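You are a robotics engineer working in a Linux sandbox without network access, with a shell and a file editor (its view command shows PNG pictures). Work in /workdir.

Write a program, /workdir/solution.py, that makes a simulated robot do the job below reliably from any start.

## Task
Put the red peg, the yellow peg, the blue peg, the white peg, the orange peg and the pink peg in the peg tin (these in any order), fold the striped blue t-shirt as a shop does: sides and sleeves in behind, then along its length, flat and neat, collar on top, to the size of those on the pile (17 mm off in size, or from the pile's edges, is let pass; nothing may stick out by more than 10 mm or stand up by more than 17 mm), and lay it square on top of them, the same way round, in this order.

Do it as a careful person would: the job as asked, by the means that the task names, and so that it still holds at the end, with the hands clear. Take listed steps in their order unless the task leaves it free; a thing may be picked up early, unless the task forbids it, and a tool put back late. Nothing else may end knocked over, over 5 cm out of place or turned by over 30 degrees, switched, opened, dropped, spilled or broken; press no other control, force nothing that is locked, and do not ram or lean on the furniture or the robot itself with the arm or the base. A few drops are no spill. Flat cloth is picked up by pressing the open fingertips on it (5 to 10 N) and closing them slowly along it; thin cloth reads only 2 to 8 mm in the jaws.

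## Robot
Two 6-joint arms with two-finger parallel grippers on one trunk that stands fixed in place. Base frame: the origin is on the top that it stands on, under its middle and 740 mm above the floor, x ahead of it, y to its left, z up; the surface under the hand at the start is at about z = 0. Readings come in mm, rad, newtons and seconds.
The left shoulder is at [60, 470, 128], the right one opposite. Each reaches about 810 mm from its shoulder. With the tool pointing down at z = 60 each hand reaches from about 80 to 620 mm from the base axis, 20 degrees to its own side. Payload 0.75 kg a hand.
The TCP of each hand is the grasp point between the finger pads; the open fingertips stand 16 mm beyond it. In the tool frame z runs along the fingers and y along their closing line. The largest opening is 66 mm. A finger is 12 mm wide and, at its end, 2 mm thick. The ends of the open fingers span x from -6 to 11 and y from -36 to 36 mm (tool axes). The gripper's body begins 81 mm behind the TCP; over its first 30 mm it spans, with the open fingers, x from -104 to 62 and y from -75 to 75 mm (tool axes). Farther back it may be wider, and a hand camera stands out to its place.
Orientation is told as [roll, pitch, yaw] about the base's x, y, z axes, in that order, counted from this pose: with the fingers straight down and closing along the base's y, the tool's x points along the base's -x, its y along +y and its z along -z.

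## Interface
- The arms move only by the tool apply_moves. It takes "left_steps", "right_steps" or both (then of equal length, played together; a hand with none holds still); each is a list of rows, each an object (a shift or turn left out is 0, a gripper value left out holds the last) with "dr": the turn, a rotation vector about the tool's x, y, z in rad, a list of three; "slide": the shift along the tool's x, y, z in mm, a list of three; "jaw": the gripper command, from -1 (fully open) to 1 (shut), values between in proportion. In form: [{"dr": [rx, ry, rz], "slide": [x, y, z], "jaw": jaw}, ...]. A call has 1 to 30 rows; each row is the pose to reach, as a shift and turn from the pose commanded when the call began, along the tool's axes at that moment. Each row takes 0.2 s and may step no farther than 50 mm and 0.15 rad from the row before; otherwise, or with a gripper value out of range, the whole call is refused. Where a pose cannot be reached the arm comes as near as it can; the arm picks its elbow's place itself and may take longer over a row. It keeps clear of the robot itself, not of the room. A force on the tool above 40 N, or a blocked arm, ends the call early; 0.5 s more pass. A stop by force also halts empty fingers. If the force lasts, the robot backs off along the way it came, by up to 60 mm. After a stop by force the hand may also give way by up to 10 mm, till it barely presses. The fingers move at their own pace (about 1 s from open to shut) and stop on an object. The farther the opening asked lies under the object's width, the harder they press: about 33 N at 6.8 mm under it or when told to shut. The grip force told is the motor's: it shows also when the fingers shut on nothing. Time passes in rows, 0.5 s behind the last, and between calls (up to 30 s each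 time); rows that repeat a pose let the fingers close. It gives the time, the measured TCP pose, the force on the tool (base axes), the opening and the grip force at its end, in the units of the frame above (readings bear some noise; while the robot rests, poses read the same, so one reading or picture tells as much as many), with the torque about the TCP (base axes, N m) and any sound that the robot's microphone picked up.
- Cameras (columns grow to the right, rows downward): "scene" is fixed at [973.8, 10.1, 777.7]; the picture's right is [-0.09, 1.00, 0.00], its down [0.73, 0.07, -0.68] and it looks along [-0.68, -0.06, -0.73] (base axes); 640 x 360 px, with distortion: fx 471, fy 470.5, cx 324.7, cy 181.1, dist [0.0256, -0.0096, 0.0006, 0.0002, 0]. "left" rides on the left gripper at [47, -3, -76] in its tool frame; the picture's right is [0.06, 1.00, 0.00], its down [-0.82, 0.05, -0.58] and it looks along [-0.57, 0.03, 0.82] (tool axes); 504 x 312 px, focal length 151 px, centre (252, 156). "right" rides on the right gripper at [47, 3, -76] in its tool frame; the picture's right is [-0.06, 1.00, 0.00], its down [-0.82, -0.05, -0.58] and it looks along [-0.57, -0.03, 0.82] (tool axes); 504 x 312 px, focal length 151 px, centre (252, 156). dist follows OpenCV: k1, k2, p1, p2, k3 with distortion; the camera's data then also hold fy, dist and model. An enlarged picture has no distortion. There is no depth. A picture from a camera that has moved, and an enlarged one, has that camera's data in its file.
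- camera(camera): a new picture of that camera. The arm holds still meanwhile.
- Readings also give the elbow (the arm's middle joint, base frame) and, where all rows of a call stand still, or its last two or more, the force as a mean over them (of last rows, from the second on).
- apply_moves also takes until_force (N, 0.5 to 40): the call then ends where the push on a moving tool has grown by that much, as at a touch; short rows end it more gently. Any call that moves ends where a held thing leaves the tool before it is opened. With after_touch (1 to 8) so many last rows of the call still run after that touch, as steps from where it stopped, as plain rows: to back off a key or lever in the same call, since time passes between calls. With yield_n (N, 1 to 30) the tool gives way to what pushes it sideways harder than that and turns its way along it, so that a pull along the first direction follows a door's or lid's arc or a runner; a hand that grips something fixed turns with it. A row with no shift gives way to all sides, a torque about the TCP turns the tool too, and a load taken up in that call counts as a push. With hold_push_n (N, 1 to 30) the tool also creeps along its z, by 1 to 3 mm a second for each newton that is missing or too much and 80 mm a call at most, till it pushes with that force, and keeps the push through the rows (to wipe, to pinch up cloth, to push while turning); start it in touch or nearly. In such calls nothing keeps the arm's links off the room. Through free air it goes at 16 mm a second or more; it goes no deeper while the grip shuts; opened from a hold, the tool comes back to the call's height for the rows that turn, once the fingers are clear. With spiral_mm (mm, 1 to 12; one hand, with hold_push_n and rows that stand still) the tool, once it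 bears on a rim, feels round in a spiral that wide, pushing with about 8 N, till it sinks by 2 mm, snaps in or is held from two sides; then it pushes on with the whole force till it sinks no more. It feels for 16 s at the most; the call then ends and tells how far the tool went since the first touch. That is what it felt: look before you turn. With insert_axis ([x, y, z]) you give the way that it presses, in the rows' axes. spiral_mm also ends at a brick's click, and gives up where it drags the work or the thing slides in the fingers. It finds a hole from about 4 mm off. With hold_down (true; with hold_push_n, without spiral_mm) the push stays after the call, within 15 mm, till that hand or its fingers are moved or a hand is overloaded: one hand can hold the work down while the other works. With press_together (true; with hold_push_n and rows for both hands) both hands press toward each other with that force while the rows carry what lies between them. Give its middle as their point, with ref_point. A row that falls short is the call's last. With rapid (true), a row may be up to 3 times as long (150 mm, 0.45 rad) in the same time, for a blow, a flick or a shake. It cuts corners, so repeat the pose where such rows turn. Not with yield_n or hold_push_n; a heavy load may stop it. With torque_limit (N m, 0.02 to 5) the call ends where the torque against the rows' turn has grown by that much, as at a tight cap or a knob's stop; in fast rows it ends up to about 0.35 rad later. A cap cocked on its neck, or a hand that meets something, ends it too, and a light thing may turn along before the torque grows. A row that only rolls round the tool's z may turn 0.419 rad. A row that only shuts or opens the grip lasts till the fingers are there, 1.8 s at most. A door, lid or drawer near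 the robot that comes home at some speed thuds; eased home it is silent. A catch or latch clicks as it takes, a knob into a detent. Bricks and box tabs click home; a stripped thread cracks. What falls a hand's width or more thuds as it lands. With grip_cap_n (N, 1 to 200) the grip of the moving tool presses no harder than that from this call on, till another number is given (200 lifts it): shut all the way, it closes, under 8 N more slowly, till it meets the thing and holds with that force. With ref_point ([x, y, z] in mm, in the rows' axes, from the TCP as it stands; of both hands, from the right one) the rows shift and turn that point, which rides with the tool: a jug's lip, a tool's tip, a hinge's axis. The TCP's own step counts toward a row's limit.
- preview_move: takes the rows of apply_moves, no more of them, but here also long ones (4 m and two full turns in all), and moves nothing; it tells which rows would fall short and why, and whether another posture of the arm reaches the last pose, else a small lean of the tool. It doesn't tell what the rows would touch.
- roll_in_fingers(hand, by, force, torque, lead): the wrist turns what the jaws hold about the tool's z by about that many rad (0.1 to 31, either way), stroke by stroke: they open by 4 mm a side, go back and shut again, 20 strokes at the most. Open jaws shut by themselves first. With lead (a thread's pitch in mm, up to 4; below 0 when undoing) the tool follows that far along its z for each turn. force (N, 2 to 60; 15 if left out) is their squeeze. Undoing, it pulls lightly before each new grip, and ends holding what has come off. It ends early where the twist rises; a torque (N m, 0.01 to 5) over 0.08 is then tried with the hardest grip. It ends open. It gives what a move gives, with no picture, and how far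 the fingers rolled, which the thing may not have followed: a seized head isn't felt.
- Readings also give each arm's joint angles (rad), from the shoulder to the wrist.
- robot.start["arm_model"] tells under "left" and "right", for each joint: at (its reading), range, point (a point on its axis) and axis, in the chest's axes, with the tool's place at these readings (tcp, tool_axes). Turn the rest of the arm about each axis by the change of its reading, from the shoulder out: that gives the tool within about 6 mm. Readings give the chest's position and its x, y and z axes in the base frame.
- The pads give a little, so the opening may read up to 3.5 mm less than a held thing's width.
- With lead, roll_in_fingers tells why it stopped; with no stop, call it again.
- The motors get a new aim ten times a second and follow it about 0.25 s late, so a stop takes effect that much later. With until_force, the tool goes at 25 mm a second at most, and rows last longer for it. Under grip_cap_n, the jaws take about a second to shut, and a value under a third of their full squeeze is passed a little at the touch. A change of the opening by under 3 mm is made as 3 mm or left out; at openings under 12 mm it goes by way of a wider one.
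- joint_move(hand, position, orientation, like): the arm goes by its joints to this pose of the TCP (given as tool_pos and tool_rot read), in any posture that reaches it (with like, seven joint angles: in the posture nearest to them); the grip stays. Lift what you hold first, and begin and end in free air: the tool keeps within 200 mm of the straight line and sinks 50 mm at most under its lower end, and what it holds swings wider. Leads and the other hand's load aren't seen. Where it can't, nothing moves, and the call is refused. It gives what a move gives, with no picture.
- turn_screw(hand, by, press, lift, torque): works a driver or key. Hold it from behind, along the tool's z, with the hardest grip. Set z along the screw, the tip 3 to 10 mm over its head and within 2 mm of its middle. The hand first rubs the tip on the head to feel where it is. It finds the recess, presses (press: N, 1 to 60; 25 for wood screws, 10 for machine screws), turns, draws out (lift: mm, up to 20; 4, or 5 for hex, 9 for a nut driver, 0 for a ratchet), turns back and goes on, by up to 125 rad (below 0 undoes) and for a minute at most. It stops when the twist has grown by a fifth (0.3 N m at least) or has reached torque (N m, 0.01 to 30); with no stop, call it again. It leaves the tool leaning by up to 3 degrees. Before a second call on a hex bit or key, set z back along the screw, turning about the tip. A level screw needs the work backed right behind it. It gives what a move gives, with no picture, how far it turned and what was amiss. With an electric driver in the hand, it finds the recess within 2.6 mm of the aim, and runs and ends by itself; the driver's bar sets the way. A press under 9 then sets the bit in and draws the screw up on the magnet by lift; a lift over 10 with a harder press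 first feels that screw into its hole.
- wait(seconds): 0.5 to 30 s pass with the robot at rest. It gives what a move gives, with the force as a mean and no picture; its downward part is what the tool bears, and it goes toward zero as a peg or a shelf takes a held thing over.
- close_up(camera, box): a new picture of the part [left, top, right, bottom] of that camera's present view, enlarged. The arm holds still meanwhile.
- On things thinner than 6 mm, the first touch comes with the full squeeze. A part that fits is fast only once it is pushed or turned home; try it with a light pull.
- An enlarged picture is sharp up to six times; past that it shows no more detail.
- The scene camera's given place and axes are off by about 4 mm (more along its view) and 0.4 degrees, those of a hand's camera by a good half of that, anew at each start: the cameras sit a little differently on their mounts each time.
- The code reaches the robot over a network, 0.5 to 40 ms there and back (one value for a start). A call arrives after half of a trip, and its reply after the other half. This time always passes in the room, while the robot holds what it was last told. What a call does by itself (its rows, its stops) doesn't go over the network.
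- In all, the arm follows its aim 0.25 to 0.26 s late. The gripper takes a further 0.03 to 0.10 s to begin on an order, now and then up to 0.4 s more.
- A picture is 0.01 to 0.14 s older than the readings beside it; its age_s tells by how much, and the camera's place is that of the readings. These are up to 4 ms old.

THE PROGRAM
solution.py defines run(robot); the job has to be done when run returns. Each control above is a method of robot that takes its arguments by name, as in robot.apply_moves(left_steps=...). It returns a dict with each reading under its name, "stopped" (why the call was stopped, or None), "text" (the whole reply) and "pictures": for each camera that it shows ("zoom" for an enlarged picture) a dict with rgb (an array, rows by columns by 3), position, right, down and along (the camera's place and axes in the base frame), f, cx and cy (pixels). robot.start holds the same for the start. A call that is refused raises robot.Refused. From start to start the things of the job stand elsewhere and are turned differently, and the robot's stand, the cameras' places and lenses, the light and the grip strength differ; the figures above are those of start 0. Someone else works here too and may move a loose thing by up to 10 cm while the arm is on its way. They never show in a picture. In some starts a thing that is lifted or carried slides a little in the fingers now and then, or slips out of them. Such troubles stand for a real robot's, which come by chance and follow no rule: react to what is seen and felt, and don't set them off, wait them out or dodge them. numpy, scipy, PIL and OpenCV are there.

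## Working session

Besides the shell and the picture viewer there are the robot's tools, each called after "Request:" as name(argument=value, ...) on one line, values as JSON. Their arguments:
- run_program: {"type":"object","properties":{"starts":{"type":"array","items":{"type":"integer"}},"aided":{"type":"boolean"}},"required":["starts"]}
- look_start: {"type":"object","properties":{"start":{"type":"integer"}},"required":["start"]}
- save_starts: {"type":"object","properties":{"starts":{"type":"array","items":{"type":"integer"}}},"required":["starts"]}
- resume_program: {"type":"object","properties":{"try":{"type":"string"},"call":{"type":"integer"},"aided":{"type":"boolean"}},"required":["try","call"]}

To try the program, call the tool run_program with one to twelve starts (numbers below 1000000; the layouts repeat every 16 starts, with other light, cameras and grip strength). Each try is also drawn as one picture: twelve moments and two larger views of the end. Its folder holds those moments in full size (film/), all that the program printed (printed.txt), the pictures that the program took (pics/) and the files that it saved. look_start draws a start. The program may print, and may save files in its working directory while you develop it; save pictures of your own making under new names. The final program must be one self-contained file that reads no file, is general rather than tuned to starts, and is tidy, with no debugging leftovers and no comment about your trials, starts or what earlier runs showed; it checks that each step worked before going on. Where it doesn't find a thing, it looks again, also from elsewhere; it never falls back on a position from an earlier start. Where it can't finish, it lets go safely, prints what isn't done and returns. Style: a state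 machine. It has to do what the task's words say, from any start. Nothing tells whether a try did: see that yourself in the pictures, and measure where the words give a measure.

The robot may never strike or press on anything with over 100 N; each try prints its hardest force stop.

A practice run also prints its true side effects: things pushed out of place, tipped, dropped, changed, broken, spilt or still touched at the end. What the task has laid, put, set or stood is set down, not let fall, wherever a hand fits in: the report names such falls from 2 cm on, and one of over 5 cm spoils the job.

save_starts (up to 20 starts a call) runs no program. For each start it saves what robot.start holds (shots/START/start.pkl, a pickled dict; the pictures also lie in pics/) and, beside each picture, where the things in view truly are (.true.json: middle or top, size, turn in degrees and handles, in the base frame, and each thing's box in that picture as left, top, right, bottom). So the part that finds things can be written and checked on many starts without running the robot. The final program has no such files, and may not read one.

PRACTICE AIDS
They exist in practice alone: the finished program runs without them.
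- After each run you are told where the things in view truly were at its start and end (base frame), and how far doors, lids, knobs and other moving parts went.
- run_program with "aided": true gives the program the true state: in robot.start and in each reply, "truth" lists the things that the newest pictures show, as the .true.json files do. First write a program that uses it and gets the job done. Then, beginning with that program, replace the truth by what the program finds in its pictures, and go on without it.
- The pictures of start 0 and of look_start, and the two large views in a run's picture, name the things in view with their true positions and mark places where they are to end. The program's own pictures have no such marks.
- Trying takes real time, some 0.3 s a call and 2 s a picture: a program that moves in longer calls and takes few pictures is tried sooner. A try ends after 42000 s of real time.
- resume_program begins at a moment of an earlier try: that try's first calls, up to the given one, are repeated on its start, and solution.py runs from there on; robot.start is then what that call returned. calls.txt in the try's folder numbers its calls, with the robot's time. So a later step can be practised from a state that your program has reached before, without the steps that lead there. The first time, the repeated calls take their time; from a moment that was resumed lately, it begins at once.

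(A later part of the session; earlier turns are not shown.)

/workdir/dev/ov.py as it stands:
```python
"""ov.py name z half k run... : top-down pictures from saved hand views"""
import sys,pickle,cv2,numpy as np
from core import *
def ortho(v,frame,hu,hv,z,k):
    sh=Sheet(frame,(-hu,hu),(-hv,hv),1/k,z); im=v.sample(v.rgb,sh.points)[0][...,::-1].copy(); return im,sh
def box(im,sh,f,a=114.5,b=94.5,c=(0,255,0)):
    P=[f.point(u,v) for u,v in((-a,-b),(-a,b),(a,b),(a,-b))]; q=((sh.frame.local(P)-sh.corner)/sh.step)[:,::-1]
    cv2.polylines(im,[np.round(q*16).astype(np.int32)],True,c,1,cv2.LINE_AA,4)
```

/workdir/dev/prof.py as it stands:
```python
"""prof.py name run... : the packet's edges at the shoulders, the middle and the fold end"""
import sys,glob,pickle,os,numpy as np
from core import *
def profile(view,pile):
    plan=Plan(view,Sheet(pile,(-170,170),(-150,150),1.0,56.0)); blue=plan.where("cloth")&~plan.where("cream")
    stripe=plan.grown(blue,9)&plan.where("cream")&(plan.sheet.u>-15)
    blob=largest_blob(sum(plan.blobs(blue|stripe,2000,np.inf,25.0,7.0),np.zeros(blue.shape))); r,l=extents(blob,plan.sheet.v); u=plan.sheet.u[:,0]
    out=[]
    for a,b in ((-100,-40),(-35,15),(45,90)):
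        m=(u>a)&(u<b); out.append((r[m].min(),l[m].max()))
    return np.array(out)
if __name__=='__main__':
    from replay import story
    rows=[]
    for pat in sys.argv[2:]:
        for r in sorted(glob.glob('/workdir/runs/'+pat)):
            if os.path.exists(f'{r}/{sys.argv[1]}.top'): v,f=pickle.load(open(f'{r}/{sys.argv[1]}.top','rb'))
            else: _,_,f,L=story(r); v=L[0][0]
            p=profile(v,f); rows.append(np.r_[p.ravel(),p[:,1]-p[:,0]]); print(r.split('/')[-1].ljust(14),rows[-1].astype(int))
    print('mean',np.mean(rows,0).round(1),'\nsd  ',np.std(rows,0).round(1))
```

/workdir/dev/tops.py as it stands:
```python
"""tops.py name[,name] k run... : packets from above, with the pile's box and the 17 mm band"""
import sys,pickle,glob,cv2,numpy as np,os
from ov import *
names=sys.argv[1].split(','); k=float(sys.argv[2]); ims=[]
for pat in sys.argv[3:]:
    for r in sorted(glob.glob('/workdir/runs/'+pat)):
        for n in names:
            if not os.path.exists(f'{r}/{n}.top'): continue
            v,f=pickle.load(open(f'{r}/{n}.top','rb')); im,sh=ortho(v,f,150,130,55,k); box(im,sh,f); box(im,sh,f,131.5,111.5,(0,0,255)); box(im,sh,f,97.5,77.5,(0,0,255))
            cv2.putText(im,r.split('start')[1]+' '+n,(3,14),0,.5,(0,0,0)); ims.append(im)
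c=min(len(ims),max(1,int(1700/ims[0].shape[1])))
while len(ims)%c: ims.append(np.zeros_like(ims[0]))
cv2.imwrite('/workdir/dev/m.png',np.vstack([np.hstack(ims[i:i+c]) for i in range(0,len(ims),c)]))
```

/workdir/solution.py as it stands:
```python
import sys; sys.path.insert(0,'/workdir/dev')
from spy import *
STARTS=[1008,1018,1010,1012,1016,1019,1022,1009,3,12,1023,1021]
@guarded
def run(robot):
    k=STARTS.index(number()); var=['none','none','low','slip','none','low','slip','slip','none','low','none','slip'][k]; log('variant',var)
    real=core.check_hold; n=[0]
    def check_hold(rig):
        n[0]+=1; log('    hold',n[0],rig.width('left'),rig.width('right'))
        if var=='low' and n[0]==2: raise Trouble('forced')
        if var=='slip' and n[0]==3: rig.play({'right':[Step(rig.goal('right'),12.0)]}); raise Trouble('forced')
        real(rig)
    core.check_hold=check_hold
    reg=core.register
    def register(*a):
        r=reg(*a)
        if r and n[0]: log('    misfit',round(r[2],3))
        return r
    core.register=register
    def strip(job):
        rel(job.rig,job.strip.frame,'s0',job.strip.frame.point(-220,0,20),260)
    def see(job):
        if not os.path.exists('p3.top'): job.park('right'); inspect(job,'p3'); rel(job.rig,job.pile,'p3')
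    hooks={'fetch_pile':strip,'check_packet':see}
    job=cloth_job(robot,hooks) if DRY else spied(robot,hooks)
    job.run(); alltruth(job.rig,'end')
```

```bash
cd /workdir/dev; python3 prof.py p3 '030*'; python3 tops.py p3 1.08 '030*'; ls -la m*.png; tail -12 ../runs/030_start1010/calls.txt | cut -c1-250
```

```text
030_start1008  [-99 110 -96 103 -86  95 209 199 181]
-rw-r--r-- 1 agent agent  670921 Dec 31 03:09 m.png
-rw-r--r-- 1 agent agent 2339399 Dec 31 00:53 m0.png
-rw-r--r-- 1 agent agent 1476416 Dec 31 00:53 m1.png
-rw-r--r-- 1 agent agent 2939083 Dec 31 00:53 m2.png
149 192.3 s camera
150 196.2 s joint_move
151 200.4 s apply_moves
152 201.1 s apply_moves
153 203.9 s joint_move
154 206.2 s joint_move
155 206.2 s camera
156 210.4 s joint_move
157 214.6 s apply_moves
158 215.3 s apply_moves
159 216.1 s apply_moves
160 216.1 s cameraTraceback (most recent call last):
  File "/workdir/dev/prof.py", line 18, in <module>
    else: _,_,f,L=story(r); v=L[0][0]
                  ~~~~~^^^
  File "/workdir/dev/replay.py", line 30, in story
    shirt,V=views(run); i=max(k for k in range(len(V)-1) if V[k][1]=='left' and V[k+1][1]=='right' and int(V[k+1][0][:3])==int(V[k][0][:3])+1)
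                          ~~~^^^^^^^^^^^^^^^^^^^^^^^^^^^^^^^^^^^^^^^^^^^^^^^^^^^^^^^^^^^^^^^^^^^^^^^^^^^^^^^^^^^^^^^^^^^^^^^^^^^^^^^^^^^^^^^^^
ValueError: max() iterable argument is empty
```

View /workdir/dev/m.png

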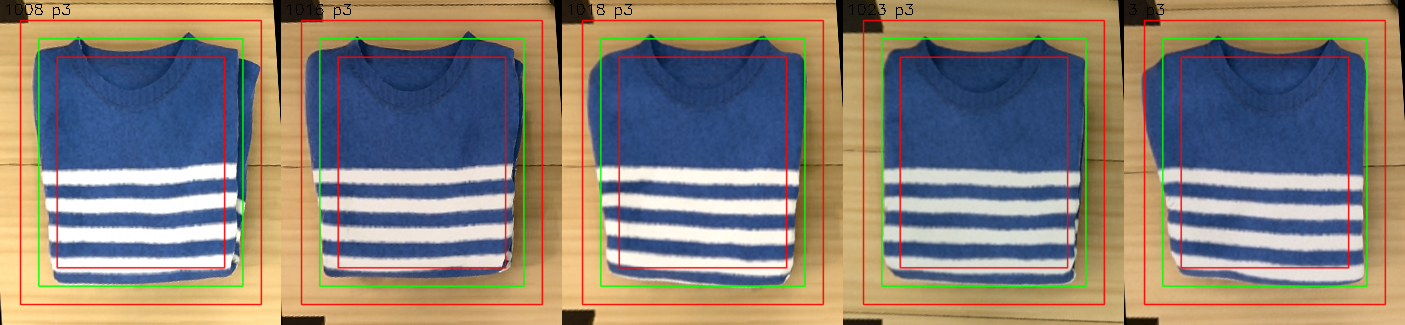

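```bash
cd /workdir/dev; python3 prof.py p3 030_start1008 030_start1018 030_start1016 030_start3 030_start1023; python3 prof.py p3 '029*'; python3 prof.py p3 '027*'; cat sides.py ov.py
```

```text
030_start1008  [-99 110 -96 103 -86  95 209 199 181]
030_start1018  [-106   95 -104   93  -92   85  201  197  177]
030_start1016  [-107   93 -105   93  -94   85  200  198  179]
030_start3     [-113   93 -109   92  -90   92  206  201  182]
030_start1023  [-92  94 -93  92 -93  87 186 185 180]
mean [-103.4   97.  -101.4   94.6  -91.    88.8  200.4  196.   179.8] 
sd   [7.2 6.5 6.  4.2 2.8 4.  7.9 5.7 1.7]
029_start1008  [-77 115 -80 114 -79 106 192 194 185]
029_start1009  [-99  98 -96  95 -89  87 197 191 176]
029_start1010  [-82  96 -81  94 -78  90 178 175 168]
029_start1012  [-101   90  -97   90  -81   88  191  187  169]
029_start1016  [-98  96 -98  95 -89  87 194 193 176]
029_start1017  [-92  89 -93  88 -89  87 181 181 176]
029_start1018  [-113  115 -112  114 -102  102  228  226  204]
029_start1019  [-91  94 -85  93 -78  92 185 178 170]
029_start1022  [-91  90 -86  88 -80  85 181 174 165]
029_start1023  [-95 111 -92 104 -92  90 206 196 182]
029_start12    [-94  86 -91  87 -88  87 180 178 175]
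029_start3     [-86 107 -84 104 -80  98 193 188 178]
mean [-93.2  98.9 -91.2  97.2 -85.4  91.6 192.2 188.4 177. ] 
sd   [ 9.  10.   8.6  9.2  7.   6.5 13.4 13.5  9.8]
027_start1008  [-100  109 -100  105  -95   96  209  205  191]
027_start1009  [-103   91 -101   91  -97   89  194  192  186]
027_start1010  [-103   89  -98   91  -89   93  192  189  182]
027_start1012  [-100   92  -95   91  -89   89  192  186  178]
027_start1014  [-90  95 -91  92 -92  88 185 183 180]
027_start1016  [-103   92 -107   92 -102   88  195  199  190]
027_start1017  [-101   99  -99   96  -97   85  200  195  182]
027_start1018  [-100  109 -101  107  -98  106  209  208  204]
027_start1019  [-108   94 -104   95  -94   90  202  199  184]
027_start1021  [-103   89  -99   88  -94   84  192  187  178]
027_start1022  [-96  94 -96  93 -91  93 190 189 184]
027_start1023  [-103   92 -102   91 -102   90  195  193  192]
mean [-100.8   95.4  -99.4   94.3  -95.    90.9  196.2  193.8  185.9] 
sd   [4.3 6.6 4.  5.6 4.2 5.6 7.1 7.4 7.1]
"""sides.py name run... : packets from the side, drawn on the pile's middle plane with height lines at 42, 63, 80"""
import sys,pickle,glob,cv2,numpy as np,os
from core import *
ims=[]
for pat in sys.argv[2:]:
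  for r in sorted(glob.glob('/workdir/runs/'+pat)):
    fn=f'{r}/{sys.argv[1]}.side'
    if not os.path.exists(fn): continue
    v,f=pickle.load(open(fn,'rb')); k=2.6
    z,u=np.meshgrid(np.arange(110,-20,-1/k),np.arange(-160,160,1/k),indexing='ij'); P=f.origin+u[...,None]*f.u+z[...,None]*UP-40*f.v
    im=v.sample(v.rgb,P)[0][...,::-1].copy()
    for h in (42,63,80): cv2.line(im,(0,int((110-h)*k)),(2000,int((110-h)*k)),(0,255,0),1)
    cv2.putText(im,r.split('start')[1],(3,14),0,.5,(0,0,255)); ims.append(im)
while len(ims)%2: ims.append(ims[0]*0)
cv2.imwrite('m1.png',np.vstack([np.hstack(ims[i:i+2]) for i in range(0,len(ims),2)]))
"""ov.py name z half k run... : top-down pictures from saved hand views"""
import sys,pickle,cv2,numpy as np
from core import *
def ortho(v,frame,hu,hv,z,k):
    sh=Sheet(frame,(-hu,hu),(-hv,hv),1/k,z); im=v.sample(v.rgb,sh.points)[0][...,::-1].copy(); return im,sh
def box(im,sh,f,a=114.5,b=94.5,c=(0,255,0)):
    P=[f.point(u,v) for u,v in((-a,-b),(-a,b),(a,b),(a,-b))]; q=((sh.frame.local(P)-sh.corner)/sh.step)[:,::-1]
    cv2.polylines(im,[np.round(q*16).astype(np.int32)],True,c,1,cv2.LINE_AA,4)
```

```bash
cd /workdir/runs; for n in $(ls | cut -d_ -f1 | sort -u); do d=$(ls -d ${n}_* | head -1); echo "== $n x$(ls -d ${n}_* | wc -l) $(wc -l < $d/solution.py) lines: $(grep -E '^def |var=|VAR' $d/solution.py | sed 's/def //; s/(.*//' | tail -8 | tr '\n' ' ' | cut -c1-150)"; done; ls /workdir; ls /workdir/*.md /workdir/dev/*.md 2>/dev/null
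```

```text
== 002 x1  lines: 
== 003 x1  lines: 
== 004 x1 25 lines: run 
== 005 x1 21 lines: run 
== 006 x4 31 lines: run 
== 007 x3 41 lines: fold_under flip tests run 
== 008 x5 50 lines: fold_under flip onehand run 
== 009 x4 37 lines: grab fold_under zlay half run 
== 010 x5 53 lines: zlay half edge_pose transfer piletest run 
== 011 x6 58 lines: zlay slide half inspect run 
== 012 x8 31 lines: push run 
== 013 x8 42 lines: course push run 
== 014 x6 41 lines: see_pile inspect run 
== 015 x8 41 lines: see_pile inspect run 
== 016 x8 40 lines: see_pile inspect mid run 
== 017 x8 22 lines: tap come_down run 
== 018 x8 14 lines: pat run 
== 019 x12 25 lines: run 
== 020 x12 16 lines: run 
== 021 x12 13 lines: run 
== 022 x1 17 lines: run 
== 023 x1 17 lines: run 
== 024 x10 46 lines: pair press ready square widen pat run 
== 025 x12 24 lines: run 
== 026 x12 27 lines: VAR={'A':[ run     var='ABC'[STARTS.index         L=[middle_poses 
== 027 x12 1350 lines: let_go lay_strip middle_poses follow lay_on_pile pat smooth_packet run 
== 028 x1 8 lines: run 
== 029 x12 42 lines: run 
== 030 x12 26 lines: run     k=STARTS.index         if var=='low' and n[0]==2: raise Trouble         if var=='slip' and n[0]==3: rig.play 
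dev
pics
runs
shots
solution.py
start0bash: 002_start1/solution.py: No such file or directory
grep: 002_start1/solution.py: No such file or directory
bash: 003_start12/solution.py: No such file or directory
grep: 003_start12/solution.py: No such file or directory
```

```bash
cd /workdir/runs; cat $(ls -d 009_*|head -1)/solution.py | cut -c1-260; echo ------; cat $(ls -d 024_*|head -1)/solution.py | cut -c1-260; echo ------; cat $(ls -d 026_*|head -1)/solution.py | cut -c1-300; echo -----; cat $(ls -d 029_*|head -1)/solution.py | cut -c1-260
```

```text
import sys; sys.path.insert(0,'/workdir/dev')
from harness import *
def grab(rig,shirt,sg,op):
    return Hold(rig,{'right':shirt.point(-403,sg*95,3),'left':shirt.point(-22,sg*95,3)},{'right':shirt.yaw,'left':shirt.yaw},op)
def fold_under(rig,shirt,sg,op,drag,sweep):
    H=grab(rig,shirt,sg,op); out=sg*shirt.v; e=drag-25
    H.go(out,(0,12),(-55+e*.5,80),(-140+e,165)); state(rig,'top'); snap(rig)
    H.go(out,(-45+e,75)); snap(rig)
    H.go(out,(10+e,22),(drag,12)); state(rig,'laid'); snap(rig)
    H.drop(op,out*35 if sweep else None); park(rig); snap(rig)
def zlay(rig,shirt,op,zr,run1):
    H=grab(rig,shirt,-1,op); v=shirt.v
    H.go(v,(0,12),(30,100),(20,250),(10,350),pace=30); state(rig,'top'); snap(rig,(350,100,150),450)
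    H.go(v,(10+run1*.55,245)); snap(rig,(350,100,100),450)
    H.go(v,(10+run1,zr)); state(rig,'turn'); snap(rig,(350,100,100),450)
    H.go(v,(10+run1-zr+65,75)); snap(rig)
    H.go(v,(10+run1-zr+10,22),(10+run1-zr-10,12)); state(rig,'laid'); snap(rig)
    H.drop(op,-v*35); park(rig); snap(rig)
def half(rig,strip,op):
    H=Hold(rig,{'right':strip.point(-218,-62,6),'left':strip.point(-218,62,6)},{'right':strip.yaw+90,'left':strip.yaw-90},op); snap(rig)
    H.go(strip.u,(0,20),(-30,120),(-60,235)); state(rig,'top'); snap(rig,(350,50,100),450)
    H.go(strip.u,(60,115)); snap(rig)
    H.go(strip.u,(150,35),(175,22)); state(rig,'laid'); snap(rig)
    H.drop(op,strip.u*35); park(rig); snap(rig)
def run(robot):
    rig,shirt=setup(robot); n=number()
    if n in(12,28):
        op=40 if n==12 else 30
        fold_under(rig,shirt,-1,op,70,n==12); keep(rig,'a',shirt)
        t=shirt_truth(rig); c=np.array(t['own_corners']); d=c[1]-c[2]
        yaw=bearing(d)-bearing([346,-86]); f=Frame(c[1]+[0,10,0],yaw).moved(0,-166.5); log('frame',f.origin,f.yaw)
        fold_under(rig,f,1,op,25,n==12); strip=f.moved(0,25+op/2-5)
    else:
        if n==44: zlay(rig,shirt,40,171,185); strip=shirt.moved(0,195-171-10-15)
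        if n==60: zlay(rig,shirt,40,150,215); strip=shirt.moved(0,225-150-10-15)
    keep(rig,'b',strip)
    half(rig,strip,50); keep(rig,'c',strip)
------
import sys; sys.path.insert(0,'/workdir/dev')
from spy import *
def pair(pile,u,v,z,r,l): return middle_poses(pile,v,Hold(u,z,0,r,l,0))
def press(rig,poses,force,slide=None):
    rig.play({s:[Step(raised(p,8))]+[Step(p,None,force*k) for k in (0,.5,1,1)] for s,p in poses.items()}); state(rig,'   press')
    if slide:
        rig.play({s:[Step(blend(p,slide[s],t),None,force) for t in (.33,.67,1,1)] for s,p in poses.items()}); state(rig,'   slid'); poses=slide
    rig.go({s:[raised(p,12),raised(p,40)] for s,p in poses.items()},pace=15)
def ready(job,poses,opening):
    rig=job.rig
    for s in ('left','right'): rig.travel(s,raised(poses[s],110))
    rig.go({s:[Step(raised(p,40),opening),raised(p,40)] for s,p in poses.items()})
def square(job):
    rig,pile=job.rig,job.pile
    P=lambda v,z=47:pair(pile,-58,v,z,14,2)
    ready(job,P(122),66.)
    follow(rig,[P(122),P(122)],15)
    for s in rig.arms: rig.arms[s].trim[:3]+=0.7*(P(122)[s].p-rig.pose(s).p)
    follow(rig,[P(95),P(95),P(95)],9); state(rig,'   sq'); rel(rig,pile,'squaring',pile.point(-30,0,60),170)
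    follow(rig,[P(118),P(122,170)],20)
def widen(job):
    rig,pile=job.rig,job.pile
    P=lambda v:pair(pile,76,v,60,26,22)
    ready(job,P(62),36.); press(rig,P(62),3.,P(72)); follow(rig,[pair(pile,76,90,170,26,22)],30)
def pat(job):
    rig,pile=job.rig,job.pile
    spots=[pair(pile,u,v,58,r,l) for u,v,r,l in ((64,70,24,20),(-8,70,24,20),(-8,30,42,40),(64,30,42,40))]
    ready(job,spots[0],66.)
    for P in spots:
        follow(rig,[{s:raised(p,40) for s,p in P.items()}],30); press(rig,P,7.)
    follow(rig,[pair(pile,76,90,170,26,22)],30)
@guarded
def run(robot):
    def see(job,name,side):
        job.park('right'); inspect(job,name,side); rel(job.rig,job.pile,name)
    def look(job):
        if job.loaded and not os.path.exists('p0.top'):
            see(job,'p0',True)
            for i,f in enumerate((square,widen,pat)):
                try: f(job)
                except (Trouble,robot.Refused) as t:
                    log('FAIL',f.__name__,t,job.rig.reply['text'][:300]); job.make_safe()
                see(job,f'p{i+1}',i==2)
    job=spied(robot,{'return_pile':look})
    if DRY: job=cloth_job(robot,{'return_pile':look})
    job.run(); alltruth(job.rig,'end')
------
import sys; sys.path.insert(0,'/workdir/dev')
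from spy import *
STARTS=[2,3,4,10,7,13,11,5,9,8,12,14]
U=MIDDLE_GRIP
VAR={'A':[(U,20,2,24,20,0),(U-45,100,3,38,30,0),(U-100,180,3,52,40,0),(U-120,255,3,56,42,0)],
     'B':[(U,20,2,26,21,0),(U-8,85,3,56,42,-10),(U-22,170,3,56,42,-15),(U-30,255,3,56,42,-10)],
     'C':[(U,20,2,26,21,0),(U-38,90,3,56,42,-10),(U-100,180,3,56,42,-15),(U-120,255,3,56,42,-10)]}
@guarded
def run(robot):
    var='ABC'[STARTS.index(number())%3]; log('variant',var)
    def see(job,name,side):
        inspect(job,name,side); rel(job.rig,job.pile,name)
    def lay(rig,strip,grip,pile):
        mid=strip.moved(U); rel(rig,mid,'l0',mid.point(0,0,40),260)
        L=[middle_poses(strip,grip,Hold(*h)) for h in VAR[var]]
        for i,w in enumerate((L[:2],L[2:3],L[3:])):
            follow(rig,w,30); rel(rig,mid,f'l{i+1}',mid.point(-60,0,110),220)
        laying, leaving = ([middle_poses(pile.moved(v=-1.0), grip, hold) for hold in holds] for holds in (LAYING, LEAVING))
        follow(rig,laying[:1],30); rel(rig,pile,'hang',pile.point(-148,0,150),200)
        follow(rig,laying[1:],20); rig.play({side: [Step(rig.goal(side), 50.0)] for side in rig.arms}); follow(rig, leaving, 14)
    core.lay_on_pile=lay
    def smooth(job):
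        if not os.path.exists('p3.top'):
            rel(job.rig,job.pile,'p0'); smooth_packet(job.rig,job.pile); job.park('right'); see(job,'p3',True)
    hooks={'check_packet':smooth}
    job=cloth_job(robot,hooks) if DRY else spied(robot,hooks)
    job.run(); alltruth(job.rig,'end')
-----
import sys; sys.path.insert(0,'/workdir/dev')
from spy import *
STARTS=[1008,1018,1010,1012,1016,1019,1022,1009,3,12,1023,1017]
@guarded
def run(robot):
    k=STARTS.index(number()); least,tension=[(0,2),(42,2),(42,5),(0,5)][k%4]; log('variant',least,tension)
    core.STRIP_WIDTHS.update(right=171.0,left=179.0)
    def pinch_pose(arm,point,yaw):
        want=least if arm.side=='left' else 0
        options=sorted(((spin/12)**2+((lean-want)/35)**2,spin,lean) for spin in np.arange(-45.,46.,3.) for lean in np.arange(-50.,51.,2.))
        for _,spin,lean in options:
            pose=Pose(point,attitude(yaw+spin,lean))
            if arm.stretch(pose)<=MOST_STRETCH and (pose.p-HAND*pose.R[:,2])[0]>TRUNK_CLEARANCE: log('   pinch',arm.side,spin,lean); return pose
        raise Trouble('reach')
    core.pinch_pose=pinch_pose
    def lay_strip(rig,poses,place):
        attitudes,T={"right":attitude(place.yaw),"left":attitude(place.yaw,44)},{"right":-tension,"left":tension}
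        def route(side,way):
            width=STRIP_WIDTHS[side]; short,fold=180.0-width,17.0-width/2
            points={"up":[(-95-short,280),(-115-short,362-short/2)]+[(-115-short,362-short/2)]*2,
                    "over":[(v-short,z-short/2) for v,z in ((-105,338),(-60,320),(-20,285))]+[(fold+width+9,width+4)],
                    "back":[(fold+72,75),(fold+18,22),(fold,12)]}[way]
            return [Pose(place.point(SIDE_GRIPS[side]+T[side],v,z),attitudes[side]) for v,z in points]
        rig.go({side:[raised(pose,10),Pose(pose.p+T[side]*place.u+10*place.v+107*UP,pose.R)] for side,pose in poses.items()})
        for way,pace in (("up",30),("over",22),("back",22)):
            rig.go({side:route(side,way) for side in poses},pace=pace); state(rig,'    '+way)
            if way!='back': rel(rig,place,way,place.point(-200,-90 if way=='up' else 30,200 if way=='up' else 90),260)
    core.lay_strip=lay_strip
    def crease(job):
        if os.path.exists('creased'): return
        open('creased','w'); rig,strip=job.rig,job.strip; rel(rig,strip.frame,'s0',strip.frame.point(-220,0,20),260)
        holds=[Hold(u,7,0,19,21,0) for u in (-168,-268,-218)]
        spots=[middle_poses(strip.frame,strip.width/2-10,hold) for hold in holds]
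        pat(rig,spots,36.0); follow(rig,[{side:raised(pose,150) for side,pose in spots[-1].items()}],45)
        job.strip=strip._replace(width=strip.width+6)
        pickle.dump((views(rig,{side:viewpoint(rig.arms[side],strip.frame.point(-220,30*sign,9),290,-90*sign,18) for side,sign in (("left",1),("right",-1))}),strip),open('s1.strip','wb'))
    lay=core.lay_on_pile; core.lay_on_pile=lambda rig,strip,grip,pile:lay(rig,strip,grip,pile.moved(v=2.5))
    def see(job):
        if not os.path.exists('p3.top'): job.park('right'); inspect(job,'p3'); rel(job.rig,job.pile,'p3')
    hooks={'fetch_pile':crease,'check_packet':see}
    job=cloth_job(robot,hooks) if DRY else spied(robot,hooks)
    job.run(); alltruth(job.rig,'end')
```

```bash
cd /workdir/dev; python3 prof.py p3 '026*'; cat mont.py hang.py; ls ../runs/026_start3/pics | grep zoom | grep png; grep -h '  R ' ../runs/026_start3/log.txt ../runs/026_start5/log.txt | cut -c1-220
```

```text
026_start10    [-89  95 -92  93 -94  89 184 185 183]
026_start11    [-115   92 -116   89 -102   84  207  205  186]
026_start12    [-92  99 -92  97 -89  91 191 189 180]
026_start13    [-98  90 -97  90 -89  87 188 187 176]
026_start14    [-107   90 -104   90  -92   94  197  194  186]
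026_start2     [-103   94  -95   92  -89   91  197  187  180]
026_start3     [-86  97 -85  97 -85  93 183 182 178]
026_start4     [-108   88 -104   89  -93   91  196  193  184]
026_start5     [-95  96 -93  93 -94  86 191 186 180]
026_start7     [-101   89  -98   88  -90   85  190  186  175]
026_start8     [-98  86 -94  87 -89  88 184 181 177]
026_start9     [-101   95  -98   95  -94   84  196  193  178]
mean [-99.4  92.6 -97.3  91.7 -91.7  88.6 192.  189.  180.2] 
sd   [8.  3.8 7.5 3.2 4.1 3.3 6.7 6.2 3.6]
import sys,glob,cv2,numpy as np,os
# mont.py run [pattern] [cols] [width] [first] [last]
run=sys.argv[1]
if run=='last': run=sorted(glob.glob('/workdir/runs/*'))[-1]
elif not os.path.isdir(run): run=sorted(glob.glob('/workdir/runs/%s*'%run))[0]
pat=sys.argv[2] if len(sys.argv)>2 else 'pics/*.png'
cols=int(sys.argv[3]) if len(sys.argv)>3 else 3
W=int(sys.argv[4]) if len(sys.argv)>4 else 480
fs=[f for f in sorted(glob.glob(run+'/'+pat)) if not os.path.basename(f).startswith('000_')]
if len(sys.argv)>5: fs=fs[int(sys.argv[5]):int(sys.argv[6]) if len(sys.argv)>6 else None]
ims=[]
H=None
for f in fs:
    im=cv2.imread(f)
    if H is None: H=int(W*im.shape[0]/im.shape[1])
    im=cv2.resize(im,(W,H),interpolation=cv2.INTER_AREA)
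    cv2.putText(im,os.path.basename(f)[:-4],(3,14),0,0.5,(0,255,255),1,cv2.LINE_AA); ims.append(im)
while len(ims)%cols: ims.append(np.zeros_like(ims[0]))
cv2.imwrite('/workdir/dev/m.png',np.vstack([np.hstack(ims[i:i+cols]) for i in range(0,len(ims),cols)]))
print(run,len(fs))
"""hang.py index width run... : the index-th scene zoom of each run"""
import sys,glob,cv2,numpy as np,json
idx=[int(i) for i in sys.argv[1].split(',')]; W=int(sys.argv[2]); ims=[]
for i in idx:
  for pat in sys.argv[3:]:
    for r in sorted(glob.glob('/workdir/runs/'+pat)):
        fs=[f for f in sorted(glob.glob(r+'/pics/*zoom.png')) if json.load(open(f[:-4]+'.json'))['position'][2]>600]
        if not -len(fs)<=i<len(fs): continue
        im=cv2.imread(fs[i]); h,w=im.shape[:2]; im=cv2.resize(im[:,w//2-h*5//8:w//2+h*5//8],(W,W*4//5),interpolation=cv2.INTER_AREA); cv2.putText(im,r.split('start')[1],(3,14),0,.5,(0,0,255)); ims.append(im)
c=min(len(ims),1700//W)
while len(ims)%c: ims.append(np.zeros_like(ims[0]))
cv2.imwrite('/workdir/dev/m1.png',np.vstack([np.hstack(ims[i:i+c]) for i in range(0,len(ims),c)]))
037_zoom.png
194_zoom.png
196_zoom.png
198_zoom.png
200_zoom.png
202_zoom.png
207_zoom.png
218_zoom.png
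219_zoom.png
221_zoom.png
223_zoom.png
  R l0 top 30.0 own [[190, -51, 2], [188, 27, 2], [-102, -84, 1], [-101, 63, 5]] neck [-191, -7, 2] cor [[185, -96], [177, 97], [-193, 73], [-187, -83]]
  R l1 top 106.0 own [[152, -52, 2], [148, 28, 2], [-73, -77, 1], [-77, 68, 12]] neck [-167, 1, 2] cor [[144, -98], [137, 97], [-165, 81], [-167, -76]]
  R l2 top 192.0 own [[49, -53, 2], [53, 24, 2], [8, -2, 33], [-46, 62, 64]] neck [-95, -1, 2] cor [[51, 93], [-94, 75], [-102, -77], [52, -94]]
  R l3 top 277.0 own [[-26, -41, 64], [6, 13, 67], [-3, -2, 117], [-43, 58, 140]] neck [-48, -4, 65] cor [[19, 64], [-71, 74], [-85, -73], [-2, -75]]
  R hang top 294.0 own [[-165, -33, 77], [-139, 21, 78], [-136, 2, 130], [-177, 60, 159]] neck [-181, 0, 86] cor [[-147, 87], [-214, 72], [-230, -54], [-137, -78]]
  R p0 top 74.0 own [[-95, -46, 48], [-89, 19, 48], [-42, -5, 48], [-29, 61, 55]] neck [-100, 5, 46] cor [[96, -86], [102, 86], [-92, 94], [-103, -79]]
  R p3 top 69.0 own [[-94, -50, 47], [-89, 19, 47], [-42, -6, 47], [-31, 59, 55]] neck [-100, 5, 44] cor [[102, -88], [107, 86], [-92, 94], [-99, -82]]
  R l0 top 28.0 own [[196, -48, 2], [194, 13, 2], [-111, -79, 1], [-103, 67, 9]] neck [-194, -9, 2] cor [[184, -103], [192, 81], [-196, 61], [-189, -84]]
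  R l1 top 105.0 own [[157, -51, 2], [155, 8, 2], [-89, -77, 1], [-79, 69, 12]] neck [-171, -4, 2] cor [[152, 77], [-170, 66], [-171, -81], [139, -106]]
  R l2 top 189.0 own [[66, -52, 2], [64, 2, 2], [4, -14, 24], [-43, 62, 63]] neck [-94, -11, 2] cor [[77, 70], [-91, 71], [-106, -81], [57, -100]]
  R l3 top 273.0 own [[6, -31, 65], [-3, 12, 53], [-8, -14, 108], [-48, 63, 146]] neck [-48, -12, 62] cor [[41, 37], [-75, 72], [-88, -66], [36, -56]]
  R hang top 290.0 own [[-143, -34, 75], [-152, 24, 64], [-143, -5, 118], [-177, 59, 162]] neck [-184, -13, 81] cor [[-106, 52], [-220, 66], [-229, -41], [-135, -82]]
  R p0 top 81.0 own [[-98, -32, 54], [-105, 40, 52], [-55, 0, 47], [-29, 58, 58]] neck [-105, -14, 54] cor [[94, -89], [98, 80], [-96, 90], [-94, -97]]
  R p3 top 69.0 own [[-98, -31, 53], [-105, 39, 50], [-55, -1, 46], [-29, 57, 57]] neck [-105, -13, 49] cor [[103, -89], [97, 80], [-96, 90], [-95, -99]]
```

```bash
cd /workdir/dev; python3 hang.py 1,2,3,4,5,6 400 026_start11 026_start14 026_start3 026_start4; grep -h '  R ' ../runs/026_start11/log.txt ../runs/026_start14/log.txt | cut -c1-220
```

```text
  R l0 top 28.0 own [[191, -49, 2], [191, 39, 2], [-106, -69, 1], [-108, 71, 6]] neck [-190, -1, 2] cor [[182, -99], [183, 98], [-182, 78], [-188, -85]]
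  R l1 top 120.0 own [[106, -50, 2], [105, 36, 2], [-100, -67, 1], [-111, 72, 14]] neck [-190, -2, 2] cor [[97, -104], [96, 95], [-206, 52], [-190, -85]]
  R l2 top 200.0 own [[-31, -43, 2], [-36, 42, 2], [-80, -18, 35], [-117, 10, 14]] neck [-149, 7, 2] cor [[-33, -96], [-46, 99], [-161, 85], [-142, -100]]
  R l3 top 278.0 own [[-96, -37, 58], [-108, 28, 58], [-96, -11, 111], [-128, 12, 90]] neck [-133, 11, 67] cor [[-74, -73], [-66, 60], [-175, 82], [-153, -84]]
  R hang top 291.0 own [[-150, -42, 70], [-147, 34, 71], [-139, -18, 127], [-167, 12, 106]] neck [-175, 12, 84] cor [[-125, -77], [-101, 66], [-212, 83], [-212, -82]]
  R p0 top 81.0 own [[-93, -64, 50], [-94, 30, 50], [-40, -34, 49], [-71, -6, 47]] neck [-98, -4, 48] cor [[103, -82], [99, 89], [-91, 95], [-70, -124]]
  R p3 top 73.0 own [[-92, -66, 50], [-94, 28, 50], [-39, -34, 46], [-74, -9, 48]] neck [-100, -7, 46] cor [[106, -83], [100, 87], [-92, 91], [-78, -116]]
  R l0 top 31.0 own [[190, -55, 2], [189, 42, 2], [-97, -73, 1], [-97, 72, 6]] neck [-188, 1, 2] cor [[179, 101], [-187, 82], [-191, -69], [186, -102]]
  R l1 top 114.0 own [[120, -51, 2], [116, 46, 2], [-89, -69, 1], [-99, 74, 14]] neck [-186, 2, 2] cor [[114, -98], [105, 104], [-187, 82], [-180, -78]]
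  R l2 top 205.0 own [[-60, -53, 2], [-65, 40, 2], [-70, 5, 45], [-121, 43, 44]] neck [-150, 7, 2] cor [[-52, -88], [-56, 91], [-147, 87], [-160, -75]]
  R l3 top 280.0 own [[-108, -40, 69], [-114, 17, 68], [-90, 0, 120], [-138, 44, 118]] neck [-144, 7, 69] cor [[-88, 71], [-160, 87], [-169, -71], [-80, -77]]
  R hang top 293.0 own [[-147, -31, 77], [-152, 23, 79], [-127, 5, 131], [-163, 35, 127]] neck [-171, 5, 86] cor [[-126, 75], [-202, 81], [-209, -81], [-128, -72]]
  R p0 top 78.0 own [[-85, -47, 51], [-89, 20, 49], [-36, 0, 48], [-55, 24, 55]] neck [-94, 0, 50] cor [[100, -87], [105, 92], [-88, 88], [-74, -112]]
  R p3 top 71.0 own [[-85, -48, 51], [-90, 20, 48], [-36, -1, 47], [-55, 23, 55]] neck [-95, -1, 47] cor [[110, -88], [108, 91], [-88, 87], [-74, -114]]
```

View /workdir/dev/m1.png

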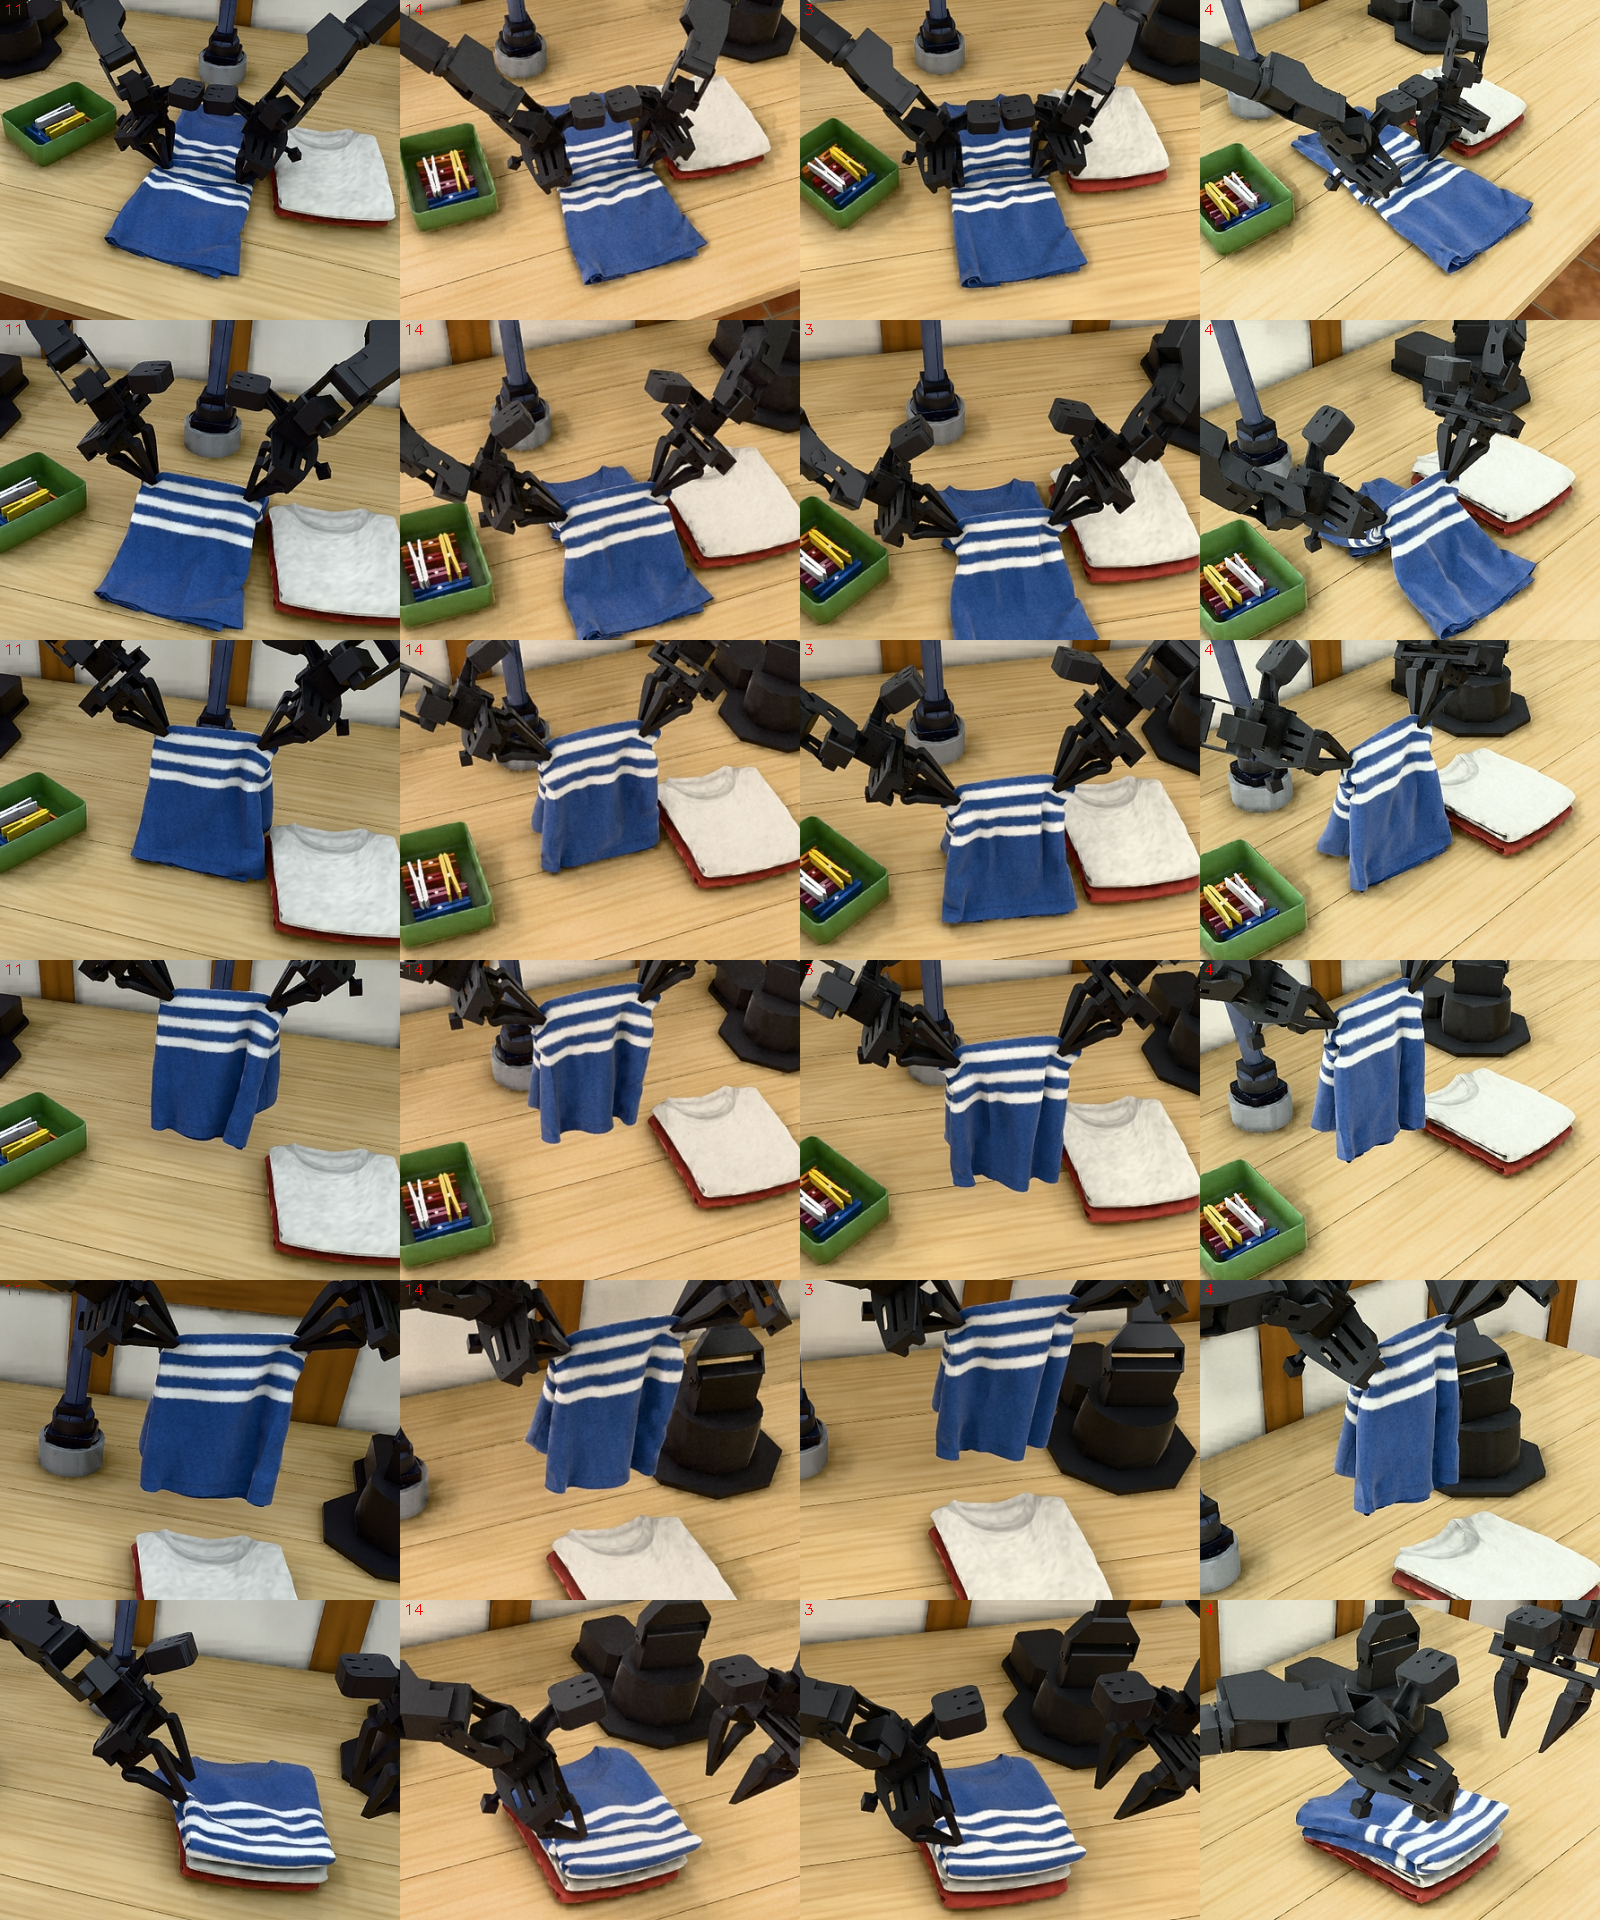

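```bash
cd /workdir/runs; for d in 022* 023* 028*; do echo == $d; ls -l --time-style=full-iso $d | head -12 | awk '{print $7,$9}' | cut -c1-9,19- | tr '\n' ' '; echo; cat $d/solution.py | cut -c1-200 | head -20; grep -o 'rt=[0-9]*' $d/log.txt | sed -n '1p;$p'; done; grep -E '^[a-z_]+ [0-9.]+ rt' 030_start3/log.txt | tail -7; grep -E 'foll|shut' 030_start3/log.txt | grep ' r p' | cut -c1-150; nproc
```

```text
== 022_start13
  00:00:00. calls.txt 18:19:50. film 00:00:00. film.png 18:19:34. log.txt 18:18:24. pics 18:19:34. printed.txt 18:18:24. solution.py 
import sys; sys.path.insert(0,'/workdir/dev')
from harness import *
@guarded
def run(robot):
    rig=Rig(robot); park(rig); arm=rig.arms['left']
    tool=lambda a:Pose(a.p-TIP*a.R[:,2],a.R)
    def prev(poses):
        o=tool(arm.aim); r=robot.preview_move(left_steps=[as_row(o,tool(p),None) for p in poses]); return r
    for way,lean in ((0,48),(0,32),(0,16),(-15,48),(15,48)):
        R=attitude(way,lean)
        rig.jump('left',Pose(np.array([150.,240.,140.]),R))
        for y in (255,265,275,285,295,310):
            poses=[Pose(np.array([140.,y,140.]),R),Pose(np.array([140.,y,60.]),R)]+[Pose(np.array([x,y,10.]),R) for x in np.arange(140.,341,20)]
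            r=prev(poses); log(way,lean,y,{k:v for k,v in r.items() if k not in('pictures','text','truth')} if y==255 and lean==48 and way==0 else '',r['text'][:420])
    v=rig.travel('left',viewpoint(arm,np.array([200.,470,0]),330,180)); pickle.dump(rig.look('left'),open('base1.view','wb'))
    v=rig.travel('left',viewpoint(arm,np.array([200.,470,0]),330,90)); pickle.dump(rig.look('left'),open('base2.view','wb'))
    v=rig.travel('left',viewpoint(arm,np.array([230.,470,0]),300,-90)); pickle.dump(rig.look('left'),open('base3.view','wb'))
== 023_start13
  00:00:00. calls.txt 18:33:08. film 00:00:00. film.png 18:32:58. log.txt 18:32:12. pics 18:32:12. printed.txt 18:32:12. solution.py 
import sys; sys.path.insert(0,'/workdir/dev')
from harness import *
@guarded
def run(robot):
    rig=Rig(robot); park(rig); arm=rig.arms['left']
    tool=lambda a:Pose(a.p-TIP*a.R[:,2],a.R)
    def prev(poses):
        o=tool(arm.aim); return robot.preview_move(left_steps=[as_row(o,tool(p),None) for p in poses])['text'][:200]
    rig.jump('left',Pose(np.array([260.,330.,160.]),attitude(-90,2)))
    for pile in (Frame((280,240),0),Frame((268,255),4),Frame((268,255),-4)):
        for l in (2,-10,12):
            log(F(pile),l,prev([middle_poses(pile,v,Hold(-58,z,0,14,l,0))['left'] for v,z in ((122,157),(122,87),(122,47),(95,47),(122,170))]))
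        log('pat',prev([middle_poses(pile,v,Hold(u,z,0,14,l,0))['left'] for u,v,z,l in ((64,70,160,20),(64,70,58,20),(-8,70,58,20),(-8,30,58,40),(64,30,58,40))]))
    R=attitude(-10,32)
    for x,y in ((163,657),(150,640),(160,620),(165,605)):
        rig.jump('left',Pose(np.array([230.,660.,140.]),R))
        log(x,y,prev([Pose(np.array([x,y,z]),R) for z in (140.,50.,10.)]+[Pose(np.array([x+60,y-10,10.]),R)]))
== 028_start1018
  00:00:00. calls.txt 01:11:09. film 00:00:00. film.png 01:10:03. log.txt 01:10:07. pics 01:10:07. printed.txt 00:57:58. solution.py 
import sys; sys.path.insert(0,'/workdir/dev')
from harness import *
@guarded
def run(robot):
    rig=Rig(robot); state(rig,'at')
    r=robot.camera(camera='scene'); rig.cam=r['pictures']['scene']; truth(r,'now')
    snap(rig,(350,0,170),420,'zoom'); robot.camera(camera='left'); robot.camera(camera='right')
    print(open('log.txt').read())
rt=720
rt=720
fold_sides 150.8 rt=481
check_strip 182.2 rt=1042
fetch_pile 186.0 rt=1056
fold_onto_pile 219.9 rt=1181
check_packet 260.5 rt=2180
check_packet 266.4 rt=2208
return_pile 268.6 rt=2219
    shut t=165.8 rt=607 r p=[165.4 120.9   5.3] e=[-0.2  0.4  2.3] er=[ 0.1 -0.4  0.2] F=[-1.   2.2 13.2] w=4.6
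    foll t=167.1 rt=658 r p=[166.6 122.3  37.9] e=[ 5.9 -2.3 -5.1] er=[-0.9 -0.3 -0.3] F=[ 1.4 -0.7 -5.5] w=4.1
    foll t=168.4 rt=700 r p=[167.7 130.2 109.1] e=[ 6.9 -1.1 -0.9] er=[-0.1 -0.4 -0.4] F=[ 1.3  2.2 -5. ] w=4.1
    shut t=228.5 rt=1287 r p=[336.  -10.8   8.4] e=[1.8 2.2 2.4] er=[ 0.6 -0.  -0.1] F=[ 1.5  1.9 11.6] w=8.1
    foll t=230.5 rt=1336 r p=[325.6 -14.   86.1] e=[-0.6  1.9  1.1] er=[-0.   0.1  0.3] F=[ 7.   8.7 -2.8] w=7.1
    foll t=231.7 rt=1364 r p=[314.2 -16.  172.4] e=[ 2.  -0.2  2.4] er=[ 0.4 -0.1 -0.3] F=[ 1.6 -0.5 -5.8] w=7.1
    foll t=232.9 rt=1387 r p=[304.4 -13.9 257.3] e=[0.3 1.7 2.3] er=[ 0.4  0.1 -0.2] F=[ 0.3 -1.2 -5.6] w=7.1
    foll t=235.9 rt=1448 r p=[121.1 184.5 273.2] e=[-0.7  0.8  1.2] er=[ 0.3  0.1 -0.2] F=[ -2.7 -16.   -6.1] w=4.8
    foll t=240.7 rt=1572 r p=[352.9 178.2  70.5] e=[-3.7  5.4  4.5] er=[1.  0.3 0.2] F=[ -7.3 -11.7   0.8] w=4.6
    foll t=244.4 rt=1644 r p=[368.8 152.2 149.5] e=[-0.3  2.6 -0.5] er=[ 0.2 -0.2 -0.2] F=[ 4.8  8.  -2.5] w=50.4
    foll t=245.8 rt=1650 r p=[347.6 180.5 101.7] e=[1.9 0.5 1.7] er=[0.2 0.1 0.1] F=[ -8.6 -18.9  -1.3] w=36.4
    foll t=249.9 rt=1769 r p=[335.3 171.6 114.1] e=[ 1.8  0.3 -3.9] er=[-0.5  0.2 -0.2] F=[-0.6 -0.5 -6.5] w=65.9
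    foll t=260.5 rt=2180 r p=[345.2 154.3 168.8] e=[ 0.1  3.2 -1.2] er=[0.1 0.2 0.1] F=[ 1.9  1.3 -4. ] w=65.9
2
```

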